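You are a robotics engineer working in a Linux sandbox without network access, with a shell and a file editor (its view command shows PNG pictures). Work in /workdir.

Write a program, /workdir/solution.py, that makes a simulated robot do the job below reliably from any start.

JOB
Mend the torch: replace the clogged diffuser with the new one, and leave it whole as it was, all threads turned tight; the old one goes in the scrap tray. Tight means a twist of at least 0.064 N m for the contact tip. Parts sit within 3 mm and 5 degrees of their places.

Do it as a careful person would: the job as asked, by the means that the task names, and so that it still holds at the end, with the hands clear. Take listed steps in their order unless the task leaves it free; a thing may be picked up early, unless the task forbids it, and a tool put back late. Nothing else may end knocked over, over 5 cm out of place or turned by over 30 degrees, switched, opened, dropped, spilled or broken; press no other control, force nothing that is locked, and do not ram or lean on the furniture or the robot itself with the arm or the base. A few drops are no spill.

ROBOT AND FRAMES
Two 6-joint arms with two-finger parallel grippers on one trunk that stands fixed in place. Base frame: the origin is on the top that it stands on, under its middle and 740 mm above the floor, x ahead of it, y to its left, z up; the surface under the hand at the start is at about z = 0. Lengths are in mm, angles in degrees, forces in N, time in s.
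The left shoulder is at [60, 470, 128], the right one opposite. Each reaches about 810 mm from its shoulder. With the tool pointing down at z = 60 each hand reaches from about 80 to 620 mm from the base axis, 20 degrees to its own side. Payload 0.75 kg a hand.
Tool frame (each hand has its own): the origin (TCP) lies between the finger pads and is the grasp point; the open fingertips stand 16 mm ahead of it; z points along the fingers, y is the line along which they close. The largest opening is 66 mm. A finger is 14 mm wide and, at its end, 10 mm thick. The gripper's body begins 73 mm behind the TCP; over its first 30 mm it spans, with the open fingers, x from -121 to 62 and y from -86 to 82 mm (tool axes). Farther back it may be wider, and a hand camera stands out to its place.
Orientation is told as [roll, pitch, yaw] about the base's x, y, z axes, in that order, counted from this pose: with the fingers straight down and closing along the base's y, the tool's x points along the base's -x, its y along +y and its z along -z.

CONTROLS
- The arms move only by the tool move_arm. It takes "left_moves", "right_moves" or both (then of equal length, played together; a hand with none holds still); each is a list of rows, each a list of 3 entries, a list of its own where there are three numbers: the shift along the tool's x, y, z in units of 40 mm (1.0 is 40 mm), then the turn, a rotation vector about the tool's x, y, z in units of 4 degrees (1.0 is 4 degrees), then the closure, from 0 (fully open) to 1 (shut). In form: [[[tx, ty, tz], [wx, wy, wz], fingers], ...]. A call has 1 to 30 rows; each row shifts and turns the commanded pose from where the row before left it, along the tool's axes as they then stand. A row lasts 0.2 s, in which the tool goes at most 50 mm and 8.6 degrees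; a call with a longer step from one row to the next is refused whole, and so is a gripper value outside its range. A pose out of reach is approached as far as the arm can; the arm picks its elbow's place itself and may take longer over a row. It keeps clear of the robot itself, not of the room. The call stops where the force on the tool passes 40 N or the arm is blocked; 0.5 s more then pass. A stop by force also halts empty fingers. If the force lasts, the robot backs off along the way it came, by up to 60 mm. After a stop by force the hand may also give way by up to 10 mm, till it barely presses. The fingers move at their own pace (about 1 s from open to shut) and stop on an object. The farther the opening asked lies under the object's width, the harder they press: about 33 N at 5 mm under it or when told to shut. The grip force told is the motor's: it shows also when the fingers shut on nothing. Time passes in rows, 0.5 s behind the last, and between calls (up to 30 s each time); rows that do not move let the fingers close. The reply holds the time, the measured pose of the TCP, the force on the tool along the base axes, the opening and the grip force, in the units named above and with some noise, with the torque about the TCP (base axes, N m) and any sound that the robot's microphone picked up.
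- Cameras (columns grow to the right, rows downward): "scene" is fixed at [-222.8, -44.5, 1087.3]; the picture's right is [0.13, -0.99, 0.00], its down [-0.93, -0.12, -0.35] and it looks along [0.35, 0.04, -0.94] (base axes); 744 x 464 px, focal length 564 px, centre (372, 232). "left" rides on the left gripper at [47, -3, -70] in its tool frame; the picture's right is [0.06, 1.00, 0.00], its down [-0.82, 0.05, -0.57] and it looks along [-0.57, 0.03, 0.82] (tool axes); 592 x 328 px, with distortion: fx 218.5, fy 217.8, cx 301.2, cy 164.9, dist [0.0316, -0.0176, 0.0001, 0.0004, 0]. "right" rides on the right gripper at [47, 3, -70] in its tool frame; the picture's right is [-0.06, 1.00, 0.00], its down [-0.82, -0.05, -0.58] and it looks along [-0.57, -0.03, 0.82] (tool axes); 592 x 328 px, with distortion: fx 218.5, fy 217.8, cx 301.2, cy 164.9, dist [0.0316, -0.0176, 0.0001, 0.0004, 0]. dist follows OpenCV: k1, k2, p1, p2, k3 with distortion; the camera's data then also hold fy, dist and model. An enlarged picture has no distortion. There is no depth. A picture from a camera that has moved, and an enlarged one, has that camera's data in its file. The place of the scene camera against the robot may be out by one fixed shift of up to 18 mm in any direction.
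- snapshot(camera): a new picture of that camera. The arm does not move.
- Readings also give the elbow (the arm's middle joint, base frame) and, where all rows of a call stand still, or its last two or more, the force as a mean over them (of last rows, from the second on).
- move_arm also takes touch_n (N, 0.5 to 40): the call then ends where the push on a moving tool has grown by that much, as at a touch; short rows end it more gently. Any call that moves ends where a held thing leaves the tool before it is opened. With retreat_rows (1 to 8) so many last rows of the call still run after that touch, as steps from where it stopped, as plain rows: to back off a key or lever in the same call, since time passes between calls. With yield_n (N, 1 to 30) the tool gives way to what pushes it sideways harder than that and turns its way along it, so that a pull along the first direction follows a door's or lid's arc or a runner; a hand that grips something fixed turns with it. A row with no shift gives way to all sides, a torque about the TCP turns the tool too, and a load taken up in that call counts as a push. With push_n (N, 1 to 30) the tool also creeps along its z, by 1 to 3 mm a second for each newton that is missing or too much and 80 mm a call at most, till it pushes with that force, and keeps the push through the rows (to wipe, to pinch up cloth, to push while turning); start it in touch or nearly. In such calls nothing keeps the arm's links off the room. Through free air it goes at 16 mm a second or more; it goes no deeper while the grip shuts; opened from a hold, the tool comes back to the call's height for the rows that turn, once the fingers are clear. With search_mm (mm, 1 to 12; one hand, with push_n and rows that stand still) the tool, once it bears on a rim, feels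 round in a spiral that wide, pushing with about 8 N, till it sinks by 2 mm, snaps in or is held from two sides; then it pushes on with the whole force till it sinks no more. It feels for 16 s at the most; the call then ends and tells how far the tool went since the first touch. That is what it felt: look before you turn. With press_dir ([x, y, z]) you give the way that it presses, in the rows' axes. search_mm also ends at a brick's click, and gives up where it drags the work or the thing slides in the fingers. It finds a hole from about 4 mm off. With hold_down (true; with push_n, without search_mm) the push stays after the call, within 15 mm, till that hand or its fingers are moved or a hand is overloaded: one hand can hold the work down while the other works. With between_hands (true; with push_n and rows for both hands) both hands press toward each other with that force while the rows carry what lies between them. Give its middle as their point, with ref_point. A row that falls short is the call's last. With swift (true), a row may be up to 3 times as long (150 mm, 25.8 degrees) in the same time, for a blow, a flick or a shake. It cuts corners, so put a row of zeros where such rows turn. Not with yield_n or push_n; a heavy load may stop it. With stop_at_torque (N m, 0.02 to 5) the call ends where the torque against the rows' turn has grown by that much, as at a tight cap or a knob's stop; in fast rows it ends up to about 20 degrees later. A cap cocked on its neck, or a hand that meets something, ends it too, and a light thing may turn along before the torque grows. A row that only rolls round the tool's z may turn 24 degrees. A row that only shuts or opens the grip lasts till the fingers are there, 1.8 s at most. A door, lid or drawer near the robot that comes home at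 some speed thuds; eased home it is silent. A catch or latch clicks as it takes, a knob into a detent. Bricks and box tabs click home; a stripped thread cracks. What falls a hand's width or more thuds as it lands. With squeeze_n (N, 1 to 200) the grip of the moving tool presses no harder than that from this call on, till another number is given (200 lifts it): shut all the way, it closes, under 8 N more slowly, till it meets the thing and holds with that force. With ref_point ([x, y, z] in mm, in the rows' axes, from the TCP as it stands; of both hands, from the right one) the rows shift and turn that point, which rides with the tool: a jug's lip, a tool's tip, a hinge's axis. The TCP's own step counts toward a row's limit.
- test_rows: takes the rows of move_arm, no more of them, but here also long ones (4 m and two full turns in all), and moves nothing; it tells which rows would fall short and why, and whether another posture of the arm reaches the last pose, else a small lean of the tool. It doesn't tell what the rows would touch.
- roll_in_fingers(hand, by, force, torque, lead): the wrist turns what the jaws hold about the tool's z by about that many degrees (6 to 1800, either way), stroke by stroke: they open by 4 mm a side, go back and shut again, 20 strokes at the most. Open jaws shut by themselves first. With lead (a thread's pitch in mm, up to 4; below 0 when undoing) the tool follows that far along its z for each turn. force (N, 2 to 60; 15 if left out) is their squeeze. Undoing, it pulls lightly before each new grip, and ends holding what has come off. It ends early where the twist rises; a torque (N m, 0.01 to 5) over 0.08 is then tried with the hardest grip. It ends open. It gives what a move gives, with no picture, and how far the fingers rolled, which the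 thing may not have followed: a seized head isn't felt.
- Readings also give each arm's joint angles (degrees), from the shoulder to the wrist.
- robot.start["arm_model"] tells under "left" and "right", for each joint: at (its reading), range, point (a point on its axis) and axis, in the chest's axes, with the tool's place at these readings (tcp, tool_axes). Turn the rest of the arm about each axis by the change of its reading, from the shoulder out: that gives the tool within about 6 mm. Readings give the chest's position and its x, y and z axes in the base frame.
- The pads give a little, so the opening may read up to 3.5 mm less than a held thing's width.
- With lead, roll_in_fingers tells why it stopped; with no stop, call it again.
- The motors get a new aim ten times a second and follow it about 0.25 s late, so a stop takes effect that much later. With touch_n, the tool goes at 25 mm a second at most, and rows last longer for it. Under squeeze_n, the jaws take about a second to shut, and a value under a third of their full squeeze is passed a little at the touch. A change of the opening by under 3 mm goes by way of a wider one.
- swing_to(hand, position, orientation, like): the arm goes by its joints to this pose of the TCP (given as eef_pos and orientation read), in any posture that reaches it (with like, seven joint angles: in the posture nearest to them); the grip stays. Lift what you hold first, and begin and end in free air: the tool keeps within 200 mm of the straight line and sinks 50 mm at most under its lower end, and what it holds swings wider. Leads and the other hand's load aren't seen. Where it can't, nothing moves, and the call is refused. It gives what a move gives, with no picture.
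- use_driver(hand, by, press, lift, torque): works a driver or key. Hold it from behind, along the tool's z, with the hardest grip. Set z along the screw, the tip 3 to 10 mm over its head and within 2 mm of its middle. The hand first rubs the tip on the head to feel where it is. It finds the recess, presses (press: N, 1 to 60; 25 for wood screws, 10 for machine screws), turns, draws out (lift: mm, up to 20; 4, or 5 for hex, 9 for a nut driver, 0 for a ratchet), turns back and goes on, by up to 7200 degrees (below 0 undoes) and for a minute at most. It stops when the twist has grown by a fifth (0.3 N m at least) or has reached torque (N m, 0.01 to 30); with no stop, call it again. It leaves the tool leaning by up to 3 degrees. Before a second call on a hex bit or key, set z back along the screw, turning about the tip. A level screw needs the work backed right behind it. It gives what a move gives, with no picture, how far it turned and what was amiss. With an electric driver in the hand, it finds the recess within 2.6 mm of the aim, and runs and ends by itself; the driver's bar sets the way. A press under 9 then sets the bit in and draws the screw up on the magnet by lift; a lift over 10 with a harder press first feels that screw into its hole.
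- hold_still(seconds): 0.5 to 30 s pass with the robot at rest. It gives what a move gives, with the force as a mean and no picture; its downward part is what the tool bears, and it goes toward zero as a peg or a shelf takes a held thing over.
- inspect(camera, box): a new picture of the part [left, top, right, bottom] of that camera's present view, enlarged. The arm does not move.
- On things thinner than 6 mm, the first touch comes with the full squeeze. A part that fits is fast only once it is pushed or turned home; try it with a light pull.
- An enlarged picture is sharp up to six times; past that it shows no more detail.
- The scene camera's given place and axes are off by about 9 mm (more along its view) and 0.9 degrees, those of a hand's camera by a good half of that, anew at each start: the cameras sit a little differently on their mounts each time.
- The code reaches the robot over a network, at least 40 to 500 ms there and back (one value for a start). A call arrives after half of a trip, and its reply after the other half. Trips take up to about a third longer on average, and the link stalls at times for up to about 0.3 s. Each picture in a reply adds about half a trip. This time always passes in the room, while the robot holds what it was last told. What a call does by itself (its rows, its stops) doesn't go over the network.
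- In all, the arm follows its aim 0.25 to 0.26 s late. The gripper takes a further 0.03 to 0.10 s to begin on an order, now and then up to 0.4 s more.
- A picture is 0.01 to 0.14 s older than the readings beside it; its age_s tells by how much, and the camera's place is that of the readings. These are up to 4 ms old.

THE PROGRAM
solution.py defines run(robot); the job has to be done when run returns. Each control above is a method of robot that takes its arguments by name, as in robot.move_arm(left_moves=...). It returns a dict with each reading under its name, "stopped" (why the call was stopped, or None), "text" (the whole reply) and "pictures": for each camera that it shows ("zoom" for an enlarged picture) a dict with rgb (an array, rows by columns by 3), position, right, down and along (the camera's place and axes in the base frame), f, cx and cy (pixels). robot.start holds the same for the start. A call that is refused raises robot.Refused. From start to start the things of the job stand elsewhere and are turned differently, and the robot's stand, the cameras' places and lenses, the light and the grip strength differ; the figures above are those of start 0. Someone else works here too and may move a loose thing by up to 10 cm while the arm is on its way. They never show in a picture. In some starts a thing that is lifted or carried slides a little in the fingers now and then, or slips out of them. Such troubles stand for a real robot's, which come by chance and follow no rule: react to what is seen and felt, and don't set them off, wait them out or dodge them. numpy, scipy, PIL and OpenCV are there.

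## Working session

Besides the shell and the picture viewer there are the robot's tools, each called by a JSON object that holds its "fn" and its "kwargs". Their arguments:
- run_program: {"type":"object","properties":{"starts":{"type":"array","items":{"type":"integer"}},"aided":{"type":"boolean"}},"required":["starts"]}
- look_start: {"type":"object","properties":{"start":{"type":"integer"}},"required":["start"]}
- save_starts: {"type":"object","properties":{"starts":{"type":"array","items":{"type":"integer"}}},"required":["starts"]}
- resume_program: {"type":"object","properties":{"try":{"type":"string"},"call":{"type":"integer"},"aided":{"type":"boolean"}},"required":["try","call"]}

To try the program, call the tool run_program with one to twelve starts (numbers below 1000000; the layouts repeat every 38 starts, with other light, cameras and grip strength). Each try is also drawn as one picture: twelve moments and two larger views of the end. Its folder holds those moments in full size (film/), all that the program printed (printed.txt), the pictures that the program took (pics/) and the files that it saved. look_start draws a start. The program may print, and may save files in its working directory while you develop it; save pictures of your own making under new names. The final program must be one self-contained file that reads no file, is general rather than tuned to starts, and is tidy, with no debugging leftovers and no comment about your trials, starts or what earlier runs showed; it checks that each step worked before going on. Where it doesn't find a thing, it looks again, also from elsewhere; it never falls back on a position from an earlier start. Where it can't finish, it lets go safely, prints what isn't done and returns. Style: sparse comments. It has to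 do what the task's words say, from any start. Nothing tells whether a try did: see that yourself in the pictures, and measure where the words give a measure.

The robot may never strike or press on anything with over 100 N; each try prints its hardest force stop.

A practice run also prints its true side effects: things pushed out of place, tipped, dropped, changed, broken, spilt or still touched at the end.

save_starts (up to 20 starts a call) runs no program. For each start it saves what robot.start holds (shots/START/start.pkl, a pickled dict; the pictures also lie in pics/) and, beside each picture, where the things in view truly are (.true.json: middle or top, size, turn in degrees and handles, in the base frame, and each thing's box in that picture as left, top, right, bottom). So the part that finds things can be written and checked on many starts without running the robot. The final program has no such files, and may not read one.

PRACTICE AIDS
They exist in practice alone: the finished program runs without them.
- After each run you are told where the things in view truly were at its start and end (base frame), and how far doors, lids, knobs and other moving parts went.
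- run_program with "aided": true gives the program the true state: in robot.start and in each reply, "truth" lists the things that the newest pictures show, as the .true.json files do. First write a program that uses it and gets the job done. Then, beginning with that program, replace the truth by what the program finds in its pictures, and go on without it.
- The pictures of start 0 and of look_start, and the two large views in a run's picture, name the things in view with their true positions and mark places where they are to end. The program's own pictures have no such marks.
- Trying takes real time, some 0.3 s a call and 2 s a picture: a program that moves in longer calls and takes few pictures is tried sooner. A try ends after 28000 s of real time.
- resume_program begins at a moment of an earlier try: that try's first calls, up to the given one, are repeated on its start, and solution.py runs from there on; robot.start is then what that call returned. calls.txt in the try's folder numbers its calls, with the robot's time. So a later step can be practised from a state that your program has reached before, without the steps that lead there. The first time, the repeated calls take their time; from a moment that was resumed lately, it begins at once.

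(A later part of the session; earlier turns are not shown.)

```bash
cd /workdir && cat src/a_geometry.py src/b_vision.py src/c_models.py
```

```text
"""Replace the clogged gas diffuser of a welding torch with two arms."""
import math
from collections import namedtuple
from itertools import chain, product

import cv2
import numpy as np
from scipy.ndimage import gaussian_filter1d
from scipy.sparse.csgraph import dijkstra
from scipy.spatial.transform import Rotation

X, Y, Z = np.eye(3)
DEG = math.pi / 180
DOWN = np.diag([-1.0, 1.0, -1.0])
inv = np.linalg.inv
norm = np.linalg.norm


class Failed(Exception):
    pass


class Lost(Failed):
    """A part is not where it was thought to be, in the fingers or on the table."""

    def __init__(self, part, hand=None):
        super().__init__(f"the {part.name} was lost")
        self.part, self.hand = part, hand


# ---------------------------------------------------------------- geometry

def unit(v):
    return v / np.maximum(norm(v, axis=-1, keepdims=True), 1e-12)


def turn(vector):
    return cv2.Rodrigues(np.array(vector, float))[0]


def rotvec(R):
    return Rotation.from_matrix(R).as_rotvec()


def frame(R=np.eye(3), p=(0, 0, 0)):
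    T = np.eye(4)
    T[:3, :3], T[:3, 3] = R, p
    return T


def twist(d):
    return frame(turn(d[3:]), d[:3])


def untwist(T):
    return np.r_[T[:3, 3], rotvec(T[:3, :3])]


def apply(T, P):
    return np.asarray(P, float) @ T[:3, :3].T + T[:3, 3]


def shifted(T, d):
    return frame(T[:3, :3], T[:3, 3] + d)


def backed(T, distance):
    return shifted(T, -distance * T[:3, 2])


def between(A, B, t):
    return frame(A[:3, :3] @ turn(t * rotvec(A[:3, :3].T @ B[:3, :3])), A[:3, 3] + t * (B[:3, 3] - A[:3, 3]))


def gap(A, B):
    """How far a hand travels between two poses, with its turn counted at the gripper's rim."""
    angle = math.acos(min(max(((A[:3, :3] * B[:3, :3]).sum() - 1) / 2, -1), 1))
    return math.dist(A[:3, 3], B[:3, 3]) + 120 * angle


def onto(a, b):
    """The least rotation that takes direction a to direction b."""
    c = np.cross(a, b)
    return turn(unit(c) * math.atan2(norm(c), np.dot(a, b)))


def pointing_down(p, yaw, lean=0.0):
    return frame(turn(yaw * Z) @ turn(-lean * Y) @ DOWN, p)


def heading(T):
    return math.atan2(-T[0, 1], T[1, 1])


def wrap(a):
    return (a + math.pi) % (2 * math.pi) - math.pi


def spread(mm, degrees):
    return np.r_[np.broadcast_to(mm, 3), np.broadcast_to(degrees, 3) * DEG]


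# ---------------------------------------------------------------- arm kinematics

SIDES = {"left": -1, "right": 1}
UPPER_ARM, CRANK, FOREARM, WRIST = math.hypot(59.55, 300), math.atan2(59.55, 300), 300.0, 199.7
LOWEST = np.array([-170, -98, 16, -80, 12, -172]) * DEG
HIGHEST = np.array([170, 68, 172, 80, 126, 172]) * DEG


def shoulder(side):
    return np.array([60.0, -470.0 * side, 128.0])


def elbow(side, q):
    out, up = UPPER_ARM * math.sin(q[1] + CRANK), UPPER_ARM * math.cos(q[1] + CRANK)
    return shoulder(side) + [out * math.cos(q[0]), out * side * math.sin(q[0]), up]


def forward(side, q):
    fore = turn(side * q[0] * Z) @ turn((q[1] + q[2]) * Y)
    R = fore @ turn(side * q[3] * Z) @ turn(q[4] * Y) @ turn(side * q[5] * Z)
    return frame(R, elbow(side, q) + FOREARM * fore[:, 2] + WRIST * R[:, 2])


def inverse(side, T):
    w = T[:3, 3] - WRIST * T[:3, 2] - shoulder(side)
    span = np.clip(norm(w), 50, UPPER_ARM + FOREARM - 1e-3)
    slope = math.atan2(math.hypot(w[0], w[1]), w[2])
    upper = slope - math.acos((UPPER_ARM ** 2 + span ** 2 - FOREARM ** 2) / (2 * UPPER_ARM * span))
    fore = slope + math.acos((FOREARM ** 2 + span ** 2 - UPPER_ARM ** 2) / (2 * FOREARM * span))
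    waist = math.atan2(w[1], w[0])
    M = (turn(waist * Z) @ turn(fore * Y)).T @ T[:3, :3]
    return np.array([side * waist, upper - CRANK, fore - upper + CRANK, side * math.atan2(M[1, 2], M[0, 2]),
                     math.acos(np.clip(M[2, 2], -1, 1)), side * math.atan2(M[2, 1], -M[2, 0])])


# ---------------------------------------------------------------- fitting shapes to pictures

class View:
    """A picture without distortion; T is the camera's pose as the robot tells it."""

    def __init__(self, pic):
        rgb, self.f = np.ascontiguousarray(pic["rgb"]), float(pic["f"])
        self.c = np.array([pic["cx"], pic["cy"]], float) - 0.5
        self.size = np.array(rgb.shape[1::-1])
        if pic.get("dist") is not None:
            K = np.array([[self.f, 0, self.c[0]], [0, pic.get("fy", self.f), self.c[1]], [0, 0, 1]])
            square = K.copy()
            square[1, 1] = self.f
            maps = cv2.initUndistortRectifyMap(K, np.asarray(pic["dist"], float), None, square, rgb.shape[1::-1], cv2.CV_32FC1)
            rgb = cv2.remap(rgb, *maps, cv2.INTER_CUBIC, borderMode=cv2.BORDER_REPLICATE)
        self.img = rgb.astype(np.float32)
        axes = np.column_stack([pic["right"], pic["down"], pic["along"]])
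        self.T = frame(Rotation.from_matrix(axes).as_matrix(), pic["position"])
        self.covered = np.zeros(rgb.shape[:2], np.uint8)
        self.maps, self.reading = {}, None

    def pixels(self, Pc):
        return self.c + self.f * Pc[..., :2] / np.maximum(Pc[..., 2:], 1.0)

    def ray(self, uv):
        return unit(np.r_[(np.asarray(uv) - self.c) / self.f, 1])

    def point_at(self, uv, height):
        ray = self.T[:3, :3] @ self.ray(uv)
        return self.T[:3, 3] + ray * (height - self.T[2, 3]) / min(ray[2], -0.05)

    def project(self, P):
        return self.pixels(apply(inv(self.T), P))

    def colour(self, name):
        r, g, b = (self.img + 1).transpose(2, 0, 1)
        low, high = self.img.min(2), self.img.max(2)
        mask = {"green": lambda: (g > 1.14 * r) & (g > 1.08 * b) & (g > 30),
                "white": lambda: (low > 105) & (low > 0.72 * high) & (g < 1.1 * r),
                "red": lambda: (r > 1.8 * g) & (r > 110) & (g < 1.7 * b),
                "blue": lambda: (b > 1.35 * g) & (b > 2 * r) & (b > 100),
                "wood": lambda: (r > 1.07 * g) & (r < 1.45 * g) & (g > 1.2 * b) & (g < 1.75 * b) & (r > 120),
                "copper": lambda: (r > 1.4 * g) & (g > 1.35 * b) & (r > 80),
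                "brown": lambda: (r > g) & (g > b) & (high < 90),
                "black": lambda: high < 45}[name]()
        return mask & (self.covered == 0)

    def shows(self, uv, margin=2):
        inside = ((uv > margin) & (uv < self.size - 1 - margin)).all(-1)
        i = np.clip(np.rint(uv), 0, self.size - 1).astype(int)
        return inside & (self.covered[i[..., 1], i[..., 0]] == 0)

    def sample(self, uv):
        uv = uv.astype(np.float32)
        return cv2.remap(self.img, uv[..., 0], uv[..., 1], cv2.INTER_LINEAR, borderMode=cv2.BORDER_REPLICATE)

    def cover(self, Pc, margin=3):
        hull = cv2.convexHull(np.clip(self.pixels(Pc), -20000, 20000).astype(np.int32))
        cv2.fillConvexPoly(self.covered, hull, 1)
        cv2.polylines(self.covered, [hull], True, 1, 2 * margin)

    def edge_maps(self, step):
        """For 12 directions, how clearly an edge of that direction shows at each pixel, shrunk by step."""
        if step not in self.maps:
            small = cv2.resize(np.sqrt(self.img + 4), None, fx=1 / step, fy=1 / step, interpolation=cv2.INTER_AREA)
            small = cv2.GaussianBlur(small, (0, 0), 0.7)
            gx, gy = cv2.Sobel(small, -1, 1, 0) / 8, cv2.Sobel(small, -1, 0, 1) / 8
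            xx, xy, yy = (gx * gx).sum(2), (gx * gy).sum(2), (gy * gy).sum(2)
            covered = cv2.resize(self.covered, small.shape[1::-1], interpolation=cv2.INTER_NEAREST) > 0
            self.maps[step] = []
            for a in np.arange(12) * math.pi / 12:
                c, s = math.cos(a), math.sin(a)
                across = np.sqrt(np.maximum(c * c * xx + 2 * c * s * xy + s * s * yy, 0))
                along = np.sqrt(np.maximum(xx + yy - across ** 2, 0))
                m = cv2.GaussianBlur(np.maximum(across - 1.5 * along, 0) / (across + 0.35), (0, 0), 0.8)
                m[covered] = 0.15
                self.maps[step].append(m)
        return self.maps[step]


def ring(centre, axis, r, n):
    u = unit(np.cross(axis, Y if abs(axis[1]) < 0.9 else X))
    t = (np.arange(n)[:, None] + 0.5) * 2 * math.pi / n
    out = np.cos(t) * u + np.sin(t) * np.cross(axis, u)
    return np.asarray(centre) + r * out, np.cross(axis, out)


class Shape:
    """Edges to look for, and the round solids that may hide them."""

    def __init__(self):
        self.edges, self.solids = [], []

    def line(self, a, b, n):
        a, b = np.array(a, float), np.array(b, float)
        t = (np.arange(n)[:, None] + 1) / (n + 1)
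        self.edges.append((a + t * (b - a), np.tile(unit(b - a), (n, 1))))

    def rectangle(self, x0, x1, y0, y1, z, counts):
        corners = [(x0, y0, z), (x1, y0, z), (x1, y1, z), (x0, y1, z)]
        for a, b, n in zip(corners, corners[1:] + corners[:1], counts * 2):
            self.line(a, b, n)

    def circle(self, centre, r, n, axis=Z):
        self.edges.append(ring(centre, axis, r, n))

    def cone(self, s0, s1, r0, r1, n=0, origin=(0, 0, 0), axis=Z):
        self.solids.append((np.array(origin, float) + s0 * axis, axis, s1 - s0, r0, r1, n))

    def outline(self, eye):
        edges = list(self.edges)
        for o, a, length, r0, r1, n in self.solids:
            if n:
                h = (eye - o) @ a
                out = eye - o - h * a
                c = np.clip((r0 + (r1 - r0) * h / length) / max(norm(out), 1e-6), -1, 1)
                t = (np.arange(n)[:, None] + 1) / (n + 1)
                for sign in (1, -1):
                    w = c * unit(out) + sign * math.sqrt(1 - c * c) * np.cross(a, unit(out))
                    along = length * a + (r1 - r0) * w
                    edges.append((o + r0 * w + t * along, np.tile(sign * unit(along), (n, 1))))
        return np.vstack([e[0] for e in edges]), np.vstack([e[1] for e in edges])

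    def hides(self, P, eye):
        D = eye - P
        hidden = np.zeros(len(P), bool)
        for o, a, length, r0, r1, _ in self.solids:
            h, dh = (P - o) @ a, D @ a
            dh = np.where(np.abs(dh) < 1e-6, 1e-6, dh)
            ta, tb = (0.2 - h) / dh, (length - 0.2 - h) / dh
            lo, hi = np.maximum(np.minimum(ta, tb), 0), np.minimum(np.maximum(ta, tb), 1)
            p, d = P - o - h[:, None] * a, D - dh[:, None] * a
            k = (r1 - r0) / length
            r, dr = r0 - 0.2 + k * h, k * dh
            A, B, C = (d * d).sum(1) - dr * dr, (p * d).sum(1) - r * dr, (p * p).sum(1) - r * r
            for t in (lo, hi, np.clip(-B / np.where(np.abs(A) < 1e-9, 1e-9, A), lo, hi)):
                hidden |= (hi > lo) & (A * t * t + 2 * B * t + C < 0)
        return hidden

    def hull(self):
        return np.vstack([ring(o + s * a, a, r, 16)[0] for o, a, length, r0, r1, _ in self.solids
                          for s, r in ((0, r0), (length, r1))])

    def project(self, view, T):
        """The edge points that face the camera: index, place in the camera's frame, pixel and normal."""
        eye = inv(T)[:3, 3]
        P, D = self.outline(eye)
        Pc = apply(T, P)
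        index = np.flatnonzero(~self.hides(P, eye) & (Pc[:, 2] > 10))
        Pc = Pc[index]
        uv = view.pixels(Pc)
        tangent = unit(view.pixels(Pc + 0.1 * D[index] @ T[:3, :3].T) - uv)
        return index, Pc, uv, tangent[:, ::-1] * [1, -1]


def edges_across(view, uv, normal, reach):
    """Offsets and strengths of the colour edges that cross each normal."""
    d = np.arange(-reach - 2, reach + 3, dtype=float)
    tangent = normal[:, ::-1] * [1, -1]
    base = uv[:, None] + d[None, :, None] * normal[:, None]
    strips = [np.sqrt(view.sample(base + k * tangent[:, None]) + 4) for k in (-2, -1, 0, 1, 2)]
    g = norm(gaussian_filter1d(sum(strips) / 5, 0.7, axis=1, order=1), axis=2)
    sideways = norm(strips[4] + strips[3] - strips[1] - strips[0], axis=2)[:, 2:-2] / 6
    before, here, after = g[:, 1:-3], g[:, 2:-2], g[:, 3:-1]
    fine = 0.5 * (before - after) / np.minimum(before - 2 * here + after, -1e-6)
    real = (here > before) & (here >= after) & (here > 0.12) & (sideways < 0.6 * here)
    return d[2:-2] + np.clip(fine, -0.5, 0.5), np.where(real, here / (here + 0.6), 0)


class Fit:
    """A shape's pose T in a camera's frame, drawn to the picture's edges and held near a guess."""

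    def __init__(self, view, shape, T, doubt, widths=(6, 4, 2.5, 1.5, 1, 0.8), guess=None):
        guess = T if guess is None else guess
        prior = np.diag(1 / doubt ** 2) if doubt.ndim == 1 else inv(doubt)
        self.T, self.match, self.count = T, 0.0, 0
        for w in widths:
            index, Pc, uv, n = shape.project(view, self.T)
            seen = view.shows(uv)
            if seen.sum() < 12:
                self.match = 0.0
                return
            index, Pc, uv, n = index[seen], Pc[seen], uv[seen], n[seen]
            offset, strength = edges_across(view, uv, n, int(3 * w + 2))
            slope = np.c_[n, -(n * Pc[:, :2]).sum(1) / Pc[:, 2]] * (view.f / Pc[:, 2:]) @ self.T[:3, :3]
            J = np.c_[slope, np.cross(apply(inv(self.T), Pc), slope)]
            strayed, step, rows = untwist(inv(guess) @ self.T), np.zeros(6), np.arange(len(uv))
            for _ in range(5):
                score = strength * np.exp(-0.5 * ((offset - (J @ step)[:, None]) / w) ** 2)
                best = score.argmax(1)
                target, top = offset[rows, best], score[rows, best]
                weight = top * top / (score.sum(1) + 0.1) / (w * w)
                self.information = J.T @ (J * weight[:, None])
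                step = np.linalg.solve(self.information + prior, J.T @ (weight * target) - prior @ strayed)
            self.T = self.T @ twist(step)
            self.match, self.count = float((top > 0.1).mean()), len(uv)
        self.index, self.found, self.normal, self.weight = index, uv + target[:, None] * n, n, weight


def slide(view, shape, poses, reach, step, keep=3):
    """Try each pose at every shift in the picture; gives the best few as (score, pose)."""
    maps, r = view.edge_maps(step), int(math.ceil(reach / step))
    padded = [np.pad(m, 2 * r + 1, constant_values=0.15) for m in maps]
    results = []
    for T in poses:
        _, _, uv, n = shape.project(view, T)
        at = np.rint((uv + 0.5) / step - 0.5).astype(int) + r + 1
        near = ((at >= 0) & (at + 2 * r < padded[0].shape[::-1])).all(1)
        if near.sum() < 12:
            continue
        bins = np.rint(np.arctan2(n[:, 1], n[:, 0]) * 12 / math.pi).astype(int) % 12
        votes = np.zeros((2 * r + 1, 2 * r + 1), np.float32)
        for (x, y), k in zip(at[near], bins[near]):
            votes += padded[k][y:y + 2 * r + 1, x:x + 2 * r + 1]
        y, x = np.unravel_index(votes.argmax(), votes.shape)
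        centre = uv[near].mean(0)
        swing = onto(view.ray(centre), view.ray(centre + step * np.array([x - r, y - r])))
        results.append(((votes[y, x] + 0.15 * (~near).sum()) / len(uv), frame(swing) @ T))
    return sorted(results, key=lambda e: -e[0])[:keep]


# ---------------------------------------------------------------- the things, in mm

POST_TOP, PITCH, THREAD = 166.7, 1.0, 4.0
# Heights of a part's foot on the torch: at its seat, and at the mouth where it comes free.
# Heights over its foot of the grasp from above and of a slanting one; the fingers' opening round it.
Part = namedtuple("Part", "name length width seat mouth grip slant_grip opening")
NOZZLE = Part("nozzle", 76.0, 26.0, 125.0, 199.0, 53.0, 48.0, 46.0)
TIP = Part("contact tip", 40.0, 12.0, 159.0, POST_TOP, 29.0, 18.0, 24.0)
OLD = Part("clogged diffuser", 22.0, 18.0, 145.0, POST_TOP, 21.0, 13.0, 38.0)
NEW = OLD._replace(name="new diffuser")
TRAY, BLOCK, LEAFLET = np.array([[130.0, 100, 30], [60, 40, 16], [420, 193, 265]])
KNEE, HANDLE = 98.3 * Z, turn(24.1 * DEG * Y) @ X


def part_shape(part, foot=0.0, shape=None):
    s, o = shape or Shape(), foot * Z
    top = o + part.length * Z
    if part is NOZZLE:
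        s.cone(0, 60, 13, 13, 16, o)
        s.cone(60, 76, 13, 10.2, 5, o)
        circles = [(o, 13, 40), (top, 10.2, 30), (top, 8.5, 30)]
    elif part is TIP:
        s.cone(0, 8, 2.8, 2.8, 4, o)
        s.cone(8, 22.2, 6, 6, 0, o)
        s.cone(22.2, 30, 6, 6, 5, o)
        s.cone(30, 40, 6, 3.7, 6, o)
        circles = [(top, 3.7, 24)]
    else:
        s.cone(0, 22, 8.9, 8.9, 10, o)
        circles = [(o, 8.9, 30), (top, 8.9, 30), (top, 6, 20)]
    for circle in circles:
        s.circle(*circle)
    return s


def loose_shape(part):
    """In the fingers or on the table, the tip's hexagon has its flats toward y."""
    s = part_shape(part)
    if part is TIP:
        corners = 7 * np.array([[math.cos(a), math.sin(a), 0] for a in np.arange(7) * 60 * DEG])
        for a, b in zip(corners, corners[1:]):
            s.line(a + 8 * Z, b + 8 * Z, 6)
            s.line(a + 22.2 * Z, b + 22.2 * Z, 6)
            s.line(a + 8 * Z, a + 22.2 * Z, 6)
    return s


def upright(place):
    return place[2, 2] > 0.7


def middle(part, place):
    return apply(place, part.length / 2 * Z)


def resting(part, p, toward=None):
    """A part's place with its middle over the point p of the ground: standing, or lying with its foot toward that bearing."""
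    if toward is None:
        return frame(p=p)
    return frame(turn((toward - 90 * DEG) * Z) @ turn(90 * DEG * X), p + part.width / 2 * Z) @ frame(p=-part.length / 2 * Z)


def foot_bearing(place):
    return None if upright(place) else math.atan2(-place[1, 2], -place[0, 2])


def torch_shape(fitted):
    """The torch on its plate: the origin is under the post and x runs toward the handle."""
    s = Shape()
    s.rectangle(-29, 148.3, -43.8, 43.8, 8, (30, 15))
    s.rectangle(9.85, 80, 24.7, 41.1, 8.3, (16, 5))
    for x in (-14.9, 134.7):
        for y in (-31.9, 31.9):
            s.circle((x, y, 9), 7.7, 14)
            s.cone(9, 14, 5.5, 5.5, 0, (x, y, 0))
    for start, end, r, n in ((8, 42, 8.9, 6), (42, 58, 15, 0), (58, 84, 18.6, 8), (84, 112, 24.7, 8), (112, 147, 18.6, 8)):
        s.cone(start, end, r, r, n, KNEE, HANDLE)
    for along in (84, 112):
        s.circle(KNEE + along * HANDLE, 24.7, 30, HANDLE)
    s.cone(8, 50, 20, 20, 0, (90, 0, 0))
    s.cone(92, 117.3, 9, 9)
    s.cone(117.3, 125, 12.85, 12.85, 3)
    s.circle(117.3 * Z, 12.85, 30)
    if NOZZLE in fitted:
        return part_shape(NOZZLE, NOZZLE.seat, s)
    s.cone(125, 143.5, 9.65, 9.65, 8)
    s.circle(125 * Z, 9.65, 24)
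    if OLD in fitted or NEW in fitted:
        part_shape(NEW, NEW.seat, s)
    else:
        s.circle(145 * Z, 8.4, 24)
        s.cone(145, POST_TOP, 4.63, 4.63, 8)
    if TIP in fitted:
        return part_shape(TIP, TIP.seat, s)
    s.circle(POST_TOP * Z, 4.63, 24)
    s.circle(POST_TOP * Z, 3.3, 20)
    return s


def finger_lines(opening, sign):
    """A finger's outline as the hand's camera sees it: near edge, end and far edge, in the tool's frame."""
    corners = np.array([[13.6, 14.7, -14.9], [7.5, 1.6, 15.1], [7.5, 0, 15.1], [-2.3, 0, 15.1], [-16.9, 4.05, -24.9]])
    return (corners + [0, opening / 2, 0]) * [1, sign, 1]


def fingers_shape(opening):
    s = Shape()
    for sign in (1, -1):
        a, b, c, d, e = finger_lines(opening, sign)
        s.line(b, a, 14)
        s.line(c, d, 6)
        s.line(d, e, 14)
    return s
```

```bash
cd /workdir && cat src/d_hand.py
```

```text
# ---------------------------------------------------------------- a hand

FULL_OPENING = 66.0
# Doubt about the six joints' zeros, and about the torch's place: x, y, z and turn.
FIRST_DOUBT = np.r_[np.array([0.6, 0.6, 0.6, 2.5, 2.5, 2.5]) * DEG, 20, 20, 1, 4 * DEG]


def between_fingers(grip):
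    up = unit(grip[:3, 2] * [1, 0, 1])
    return frame(np.column_stack([np.cross(Y, up), Y, up]), grip[:3, 3] * [1, 0, 1])


def looks_like(part, view, T):
    """Whether the colours within a part's outline are its own."""
    mask = np.zeros(view.covered.shape, np.uint8)
    cv2.fillConvexPoly(mask, cv2.convexHull(view.pixels(apply(T, part_shape(part).hull())).astype(np.int32)), 1)
    r, g, b = view.img[(mask > 0) & (view.covered == 0)].T
    if len(r) < 50:
        return False
    light = np.percentile(np.minimum(g, b), 92) / np.median(view.img.max(2))
    return {TIP: np.mean(r > 1.3 * g) > 0.4, OLD: light < 0.55, NEW: light > 0.55, NOZZLE: light > 0.55}[part]


class Hand:
    """One arm. Its poses are true ones, in the frame in which the torch was found."""

    def __init__(self, robot, name):
        self.robot, self.name, self.side = robot, name, SIDES[name]
        self.reply, self.closure, self.heard = robot.start, 0.0, []
        self.command = self.reading()
        self.lens = View(robot.start["pictures"][name])
        self.told_mount = inv(self.reading()) @ self.lens.T
        self.mount = self.told_mount
        self.errors, self.doubt, self.last_posture = np.zeros(10), np.diag(FIRST_DOUBT ** 2), None
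        self.held, self.grip = None, None

    # readings

    def reading(self):
        R = Rotation.from_euler("xyz", self.reply[self.name + "_orientation"], degrees=True).as_matrix()
        return frame(R @ DOWN, self.reply[self.name + "_eef_pos"])

    def opening(self):
        return self.reply[self.name + "_grip_width"]

    def corrected(self, reading, errors=None):
        e = self.errors if errors is None else errors
        q = inverse(self.side, reading)
        return frame(turn(e[9] * Z), e[6:9]) @ forward(self.side, q + e[:6]) @ inv(forward(self.side, q)) @ reading

    def pose(self):
        return self.corrected(self.reading())

    def as_read(self, T):
        bare = inv(frame(turn(self.errors[9] * Z), self.errors[6:9])) @ T
        q = inverse(self.side, bare)
        return forward(self.side, q - self.errors[:6]) @ inv(forward(self.side, q)) @ bare

    def posture(self, T):
        back = turn(-self.errors[9] * Z)
        return inverse(self.side, frame(back @ T[:3, :3], back @ (T[:3, 3] - self.errors[6:9]))) - self.errors[:6]

    def bearing(self, p):
        d = np.asarray(p)[:2] - shoulder(self.side)[:2]
        return math.atan2(d[1], d[0])

    def point(self):
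        """The point of the tool's frame that is steered: the held part's foot, or else the TCP."""
        return self.grip[:3, 3] if self.held else np.zeros(3)

    def foot(self):
        return (self.pose() @ self.grip)[:3, 3]

    def torque(self):
        return float(np.dot(self.reply[self.name + "_ft_torque"], Z))

    def support(self):
        """Upward force on the tool, taken from the shoulder's torque, which carries the least friction."""
        arm = (self.reading()[:3, 3] - shoulder(self.side)) / 1000
        torque = np.cross(arm, self.reply[self.name + "_contact_force"]) + self.reply[self.name + "_ft_torque"]
        return float(torque @ unit(np.cross(arm, Z))) / math.hypot(arm[0], arm[1])

    # motion

    def call(self, control, **arguments):
        self.reply = getattr(self.robot, control)(**arguments)
        self.heard += [line for line in self.reply["text"].splitlines() if line.startswith("heard")]
        return self.reply

    def play(self, poses, rest=0, **options):
        rows, last = [], self.command
        for T in poses + [poses[-1] if poses else last] * rest:
            d = np.round(untwist(inv(last) @ T) / spread(40, 4), 5)
            rows.append([d[:3].tolist(), d[3:].tolist(), self.closure])
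            last = T
        for i in range(0, len(rows), 30):
            stopped = self.call("move_arm", **{self.name + "_moves": rows[i:i + 30]}, **options)["stopped"]
            self.command = self.reading() if stopped else (poses + [last] * rest)[min(i + 30, len(rows)) - 1]
            if self.held and (self.opening() < self.held.width / 2 or "left the tool" in (stopped or "")):
                part, self.held = self.held, None
                raise Lost(part, self)
            if stopped:
                return False
        return True

    def nudge(self, shift, swing=np.eye(3), speed=20.0, rest=0, **options):
        R = swing @ self.command[:3, :3]
        end = frame(R, apply(self.command, self.point()) + shift - R @ self.point())
        n = max(1, math.ceil(max(norm((end - self.command)[:3, 3]) / speed, norm(rotvec(swing)) / (5 * DEG))))
        n = n if n < 3 else math.ceil(1.5 * n)
        eased = [t * t * (3 - 2 * t) for t in np.arange(1, n + 1) / n]
        return self.play([between(self.command, end, t) for t in eased], rest, **options)

    def roll(self, angle, step=20 * DEG, rest=0, **options):
        """Turn anticlockwise, as seen from above, about the held part's axis or else the tool's."""
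        axis, step = (self.grip, min(step, 8 * DEG)) if self.held else (frame(DOWN), step)
        n = max(1, math.ceil(abs(angle) / step))
        return self.play([self.command @ axis @ frame(turn(angle * i / n * Z)) @ inv(axis) for i in range(1, n + 1)], rest, **options)

    def miss(self, T):
        goal, now = self.as_read(T), self.reading()
        return apply(goal, self.point()) - apply(now, self.point()), rotvec(goal[:3, :3] @ now[:3, :3].T)

    def move(self, T, speed=30.0):
        shift, swing = self.miss(T)
        if not self.nudge(shift, turn(swing), speed):
            raise Failed(f"the {self.name} arm was stopped: {self.reply['stopped']}")

    def settle(self, T, level=0.7, height=2.5, tilt=0.8, tries=10):
        """Close in on a pose against the joints' friction."""
        for i in range(tries):
            shift, swing = self.miss(T)
            if norm(shift[:2]) < level and abs(shift[2]) < height and norm(swing) < tilt * DEG:
                return True
            gain = 1.0 if norm(shift) > 10 else 0.7
            self.nudge(gain * shift * [1, 1, 1 if abs(shift[2]) > 5 else 0.5], turn(gain * swing))
        return False

    def lower(self, T, force, beyond=6.0, steer=0.5):
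        """Go straight down toward a pose until the hand bears with that force, and ease off; gives how far over it the hand got."""
        def step(down):
            shift, swing = self.miss(T)
            self.nudge(steer * shift * [1, 1, 0] - down * Z, turn(0.6 * swing), rest=1)
            return -self.miss(T)[0][2]

        radius, height = norm((T[:3, 3] - shoulder(self.side))[:2]), -self.miss(T)[0][2]
        drag, least = max(self.support(), 1500 / radius), radius / 160
        for _ in range(70):
            height = step(np.clip(height / 4, least, 6))
            if self.support() > drag + force or height < -beyond:
                break
        for _ in range(8):
            if self.support() < drag + 2:
                break
            step(-least * max(1, (self.support() - drag) / 8))
        return height

    def open_to(self, width):
        self.held, self.closure = None, float(np.clip(1 - width / FULL_OPENING, 0, 1))
        self.play([], 1)

    def shut(self, newtons=200):
        self.closure = 1.0
        self.play([], 2, squeeze_n=newtons)
        return self.opening()

    # sight

    def picture(self, points=None, margin=12):
        """A picture, enlarged round the given points of the tool's frame."""
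        if points is None:
            view = View(self.robot.snapshot(camera=self.name)["pictures"][self.name])
        else:
            uv = self.lens.pixels(apply(inv(self.mount), points))
            low, high = np.maximum(uv.min(0) - margin, 0), np.minimum(uv.max(0) + margin, self.lens.size)
            half = np.clip((high - low) / 2, self.lens.size / 10, self.lens.size / 2)
            centre = np.clip((low + high) / 2, half, self.lens.size - half)
            box = [int(v) for v in np.r_[centre - half, centre + half]]
            view = View(self.robot.inspect(camera=self.name, box=box)["pictures"]["zoom"])
        view.reading = self.reading()
        self.locate_camera(view)
        return view

    def locate_camera(self, view):
        view.T = self.corrected(view.reading) @ self.mount

    def look(self, points=None, margin=12, cover_held=True):
        """A picture with the fingers and what they hold masked out."""
        view = self.picture(points, margin)
        for sign in (1, -1):
            a, b, _, d, e = finger_lines(self.opening(), sign)
            view.cover(apply(inv(self.mount), [b, d, b + 2 * (a - b), d + 1.8 * (e - d), a + [0, sign * 40, -25]]))
        if self.held and cover_held:
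            view.cover(apply(inv(self.mount) @ self.grip, part_shape(self.held).hull()), 6)
        return view

    def calibrate(self):
        """Find where the camera truly sits, from the outline of the fingers."""
        view = self.picture()
        shape, guess = fingers_shape(self.opening()), inv(self.told_mount)
        depths = [frame(p=dz * Z) @ guess @ frame(p=dx * X) for dz in range(-15, 16, 3) for dx in (-8, 0, 8)]
        fits = [Fit(view, shape, guess @ frame(p=T[:3, 3] @ guess[:3, :3] - guess[:3, 3] @ guess[:3, :3]), spread(6, 0.3), guess=guess)
                for _, T in slide(view, shape, depths, 45, 2, 4)]
        best = max(fits, key=lambda fit: fit.match)
        if best.match > 0.88:
            self.mount = inv(best.T)
        return best.match > 0.88

    def sight(self, shape, place, search=False):
        """Look at a fixed thing of known place, and learn from it where the hand truly is."""
        corners = apply(inv(self.pose()) @ place, shape.outline(apply(inv(place) @ self.pose(), self.mount[:3, 3]))[0])
        return self.learn(self.look(corners, 45 if search else 12), shape, place, search)

    def learn(self, view, shape, place, search):
        reading = view.reading

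        def seen(errors):
            return inv(self.corrected(reading, errors) @ self.mount) @ place

        q = inverse(self.side, reading)
        moved = 0 if self.last_posture is None else norm((q - self.last_posture)[:5]) / DEG
        doubt = self.doubt + np.diag((FIRST_DOUBT * min(0.02 + 0.004 * moved, 0.3)) ** 2)
        guess = seen(self.errors)
        H = np.column_stack([untwist(inv(guess) @ seen(self.errors + d)) * 1e3 for d in np.diag(FIRST_DOUBT) / 1e3]) / FIRST_DOUBT
        expected = H @ doubt @ H.T + np.diag(spread(0.3, 0.1) ** 2)
        zoom = view.f / self.lens.f
        starts = [guess]
        if search:
            poses = [guess @ frame(turn(a * DEG * Z), dz * Z) for a in (-4, 0, 4) for dz in (-10, 0, 10)]
            starts = [T for _, T in slide(view, shape, poses, 50 * zoom, max(1, round(zoom)), 3)]
        fits = [Fit(view, shape, T, 4 * expected, (4 * zoom, 3 * zoom, 2 * zoom, 3, 2, 1.4, 1), guess) for T in starts]
        fit = max(fits, key=lambda f: f.match, default=None)
        if fit is None or fit.match < 0.7:
            return False
        noise = 2 * inv(fit.information + inv(100 * expected)) + np.diag(spread(0.15, 0.05) ** 2)
        gain = doubt @ H.T @ inv(H @ doubt @ H.T + noise)
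        self.errors = self.errors + gain @ untwist(inv(guess) @ fit.T)
        self.doubt, self.last_posture = doubt - gain @ H @ doubt, q
        return True

    def spot(self, part, places, slack):
        """Where a loose part truly rests, sought close round its supposed places; None if it is not there."""
        shape = loose_shape(part)
        corners = np.vstack([apply(place, shape.hull()) + slack * d for place in places for d in (X, -X, Y, -Y)])
        view = self.look(apply(inv(self.pose()), corners))
        scale = view.f / max(apply(inv(view.T), middle(part, places[0]))[2], 50)
        tries = [(score, T, place) for place in places
                 for score, T in slide(view, shape, [inv(view.T) @ place], slack * scale + 8, max(1, round(scale / 1.5)))]
        best, found = 0.66, None
        for _, T, place in sorted(tries, key=lambda e: -e[0])[:4]:
            was = middle(part, place)
            place = shifted(place, view.point_at(view.pixels(middle(part, T)), was[2]) - was)
            doubt = spread([5, 5, 2], 0.5) if upright(place) else spread([5, 2, 5], [1, 8, 0.5])
            fit = Fit(view, shape, inv(view.T) @ place, doubt, (2 * scale, scale, 3, 2, 1.4, 1))
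            if fit.match > best and fit.count > 40 and looks_like(part, view, fit.T):
                seen = view.T @ fit.T
                ground = was[2] - (part.length if upright(place) else part.width) / 2
                best, found = fit.match, resting(part, np.r_[middle(part, seen)[:2], ground], foot_bearing(seen))
        return found

    def take(self, part, place):
        self.held, self.grip = part, between_fingers(inv(self.pose()) @ place)

    def check_grip(self):
        """See how the held part lies in the fingers; gives how far its foot has moved there, or None."""
        shape = loose_shape(self.held)
        view = self.look(apply(self.grip, shape.hull()), 24, False)
        guess, zoom = inv(self.mount) @ self.grip, view.f / self.lens.f
        widths = (4 * zoom, 3 * zoom, 2 * zoom, zoom, 3, 2, 1.4)
        fit = Fit(view, shape, guess, spread([2, 0.7, 3], [0.7, 2, 1]), widths)
        if fit.match < 0.8:
            pivots = [inv(self.mount) @ frame(turn(a * DEG * Y), 8 * Z) @ frame(p=-8 * Z) @ self.grip for a in range(-40, 41, 5)]
            for _, T in slide(view, shape, pivots, 30 * zoom, max(1, round(zoom / 1.5)), 4):
                T = inv(self.mount) @ between_fingers(self.mount @ T)
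                fit = max(fit, Fit(view, shape, T, spread([3, 0.7, 3], [0.7, 4, 1]), widths[1:]), key=lambda f: f.match)
        if fit.match < 0.6:
            return None
        before, self.grip = self.grip, self.mount @ fit.T
        return norm(before[:3, 3] - self.grip[:3, 3])

    def holding_at(self, p, yaw):
        """The pose in which the held part rests on p: standing, or lying if it is held crosswise."""
        if abs(self.grip[2, 2]) < 0.4:
            T = pointing_down(p, yaw, math.atan(self.grip[2, 2] / self.grip[0, 2]))
            return shifted(T, p + self.held.width / 2 * Z - middle(self.held, T @ self.grip))
        return frame(turn((yaw - heading(inv(self.grip))) * Z), p) @ inv(self.grip)
```

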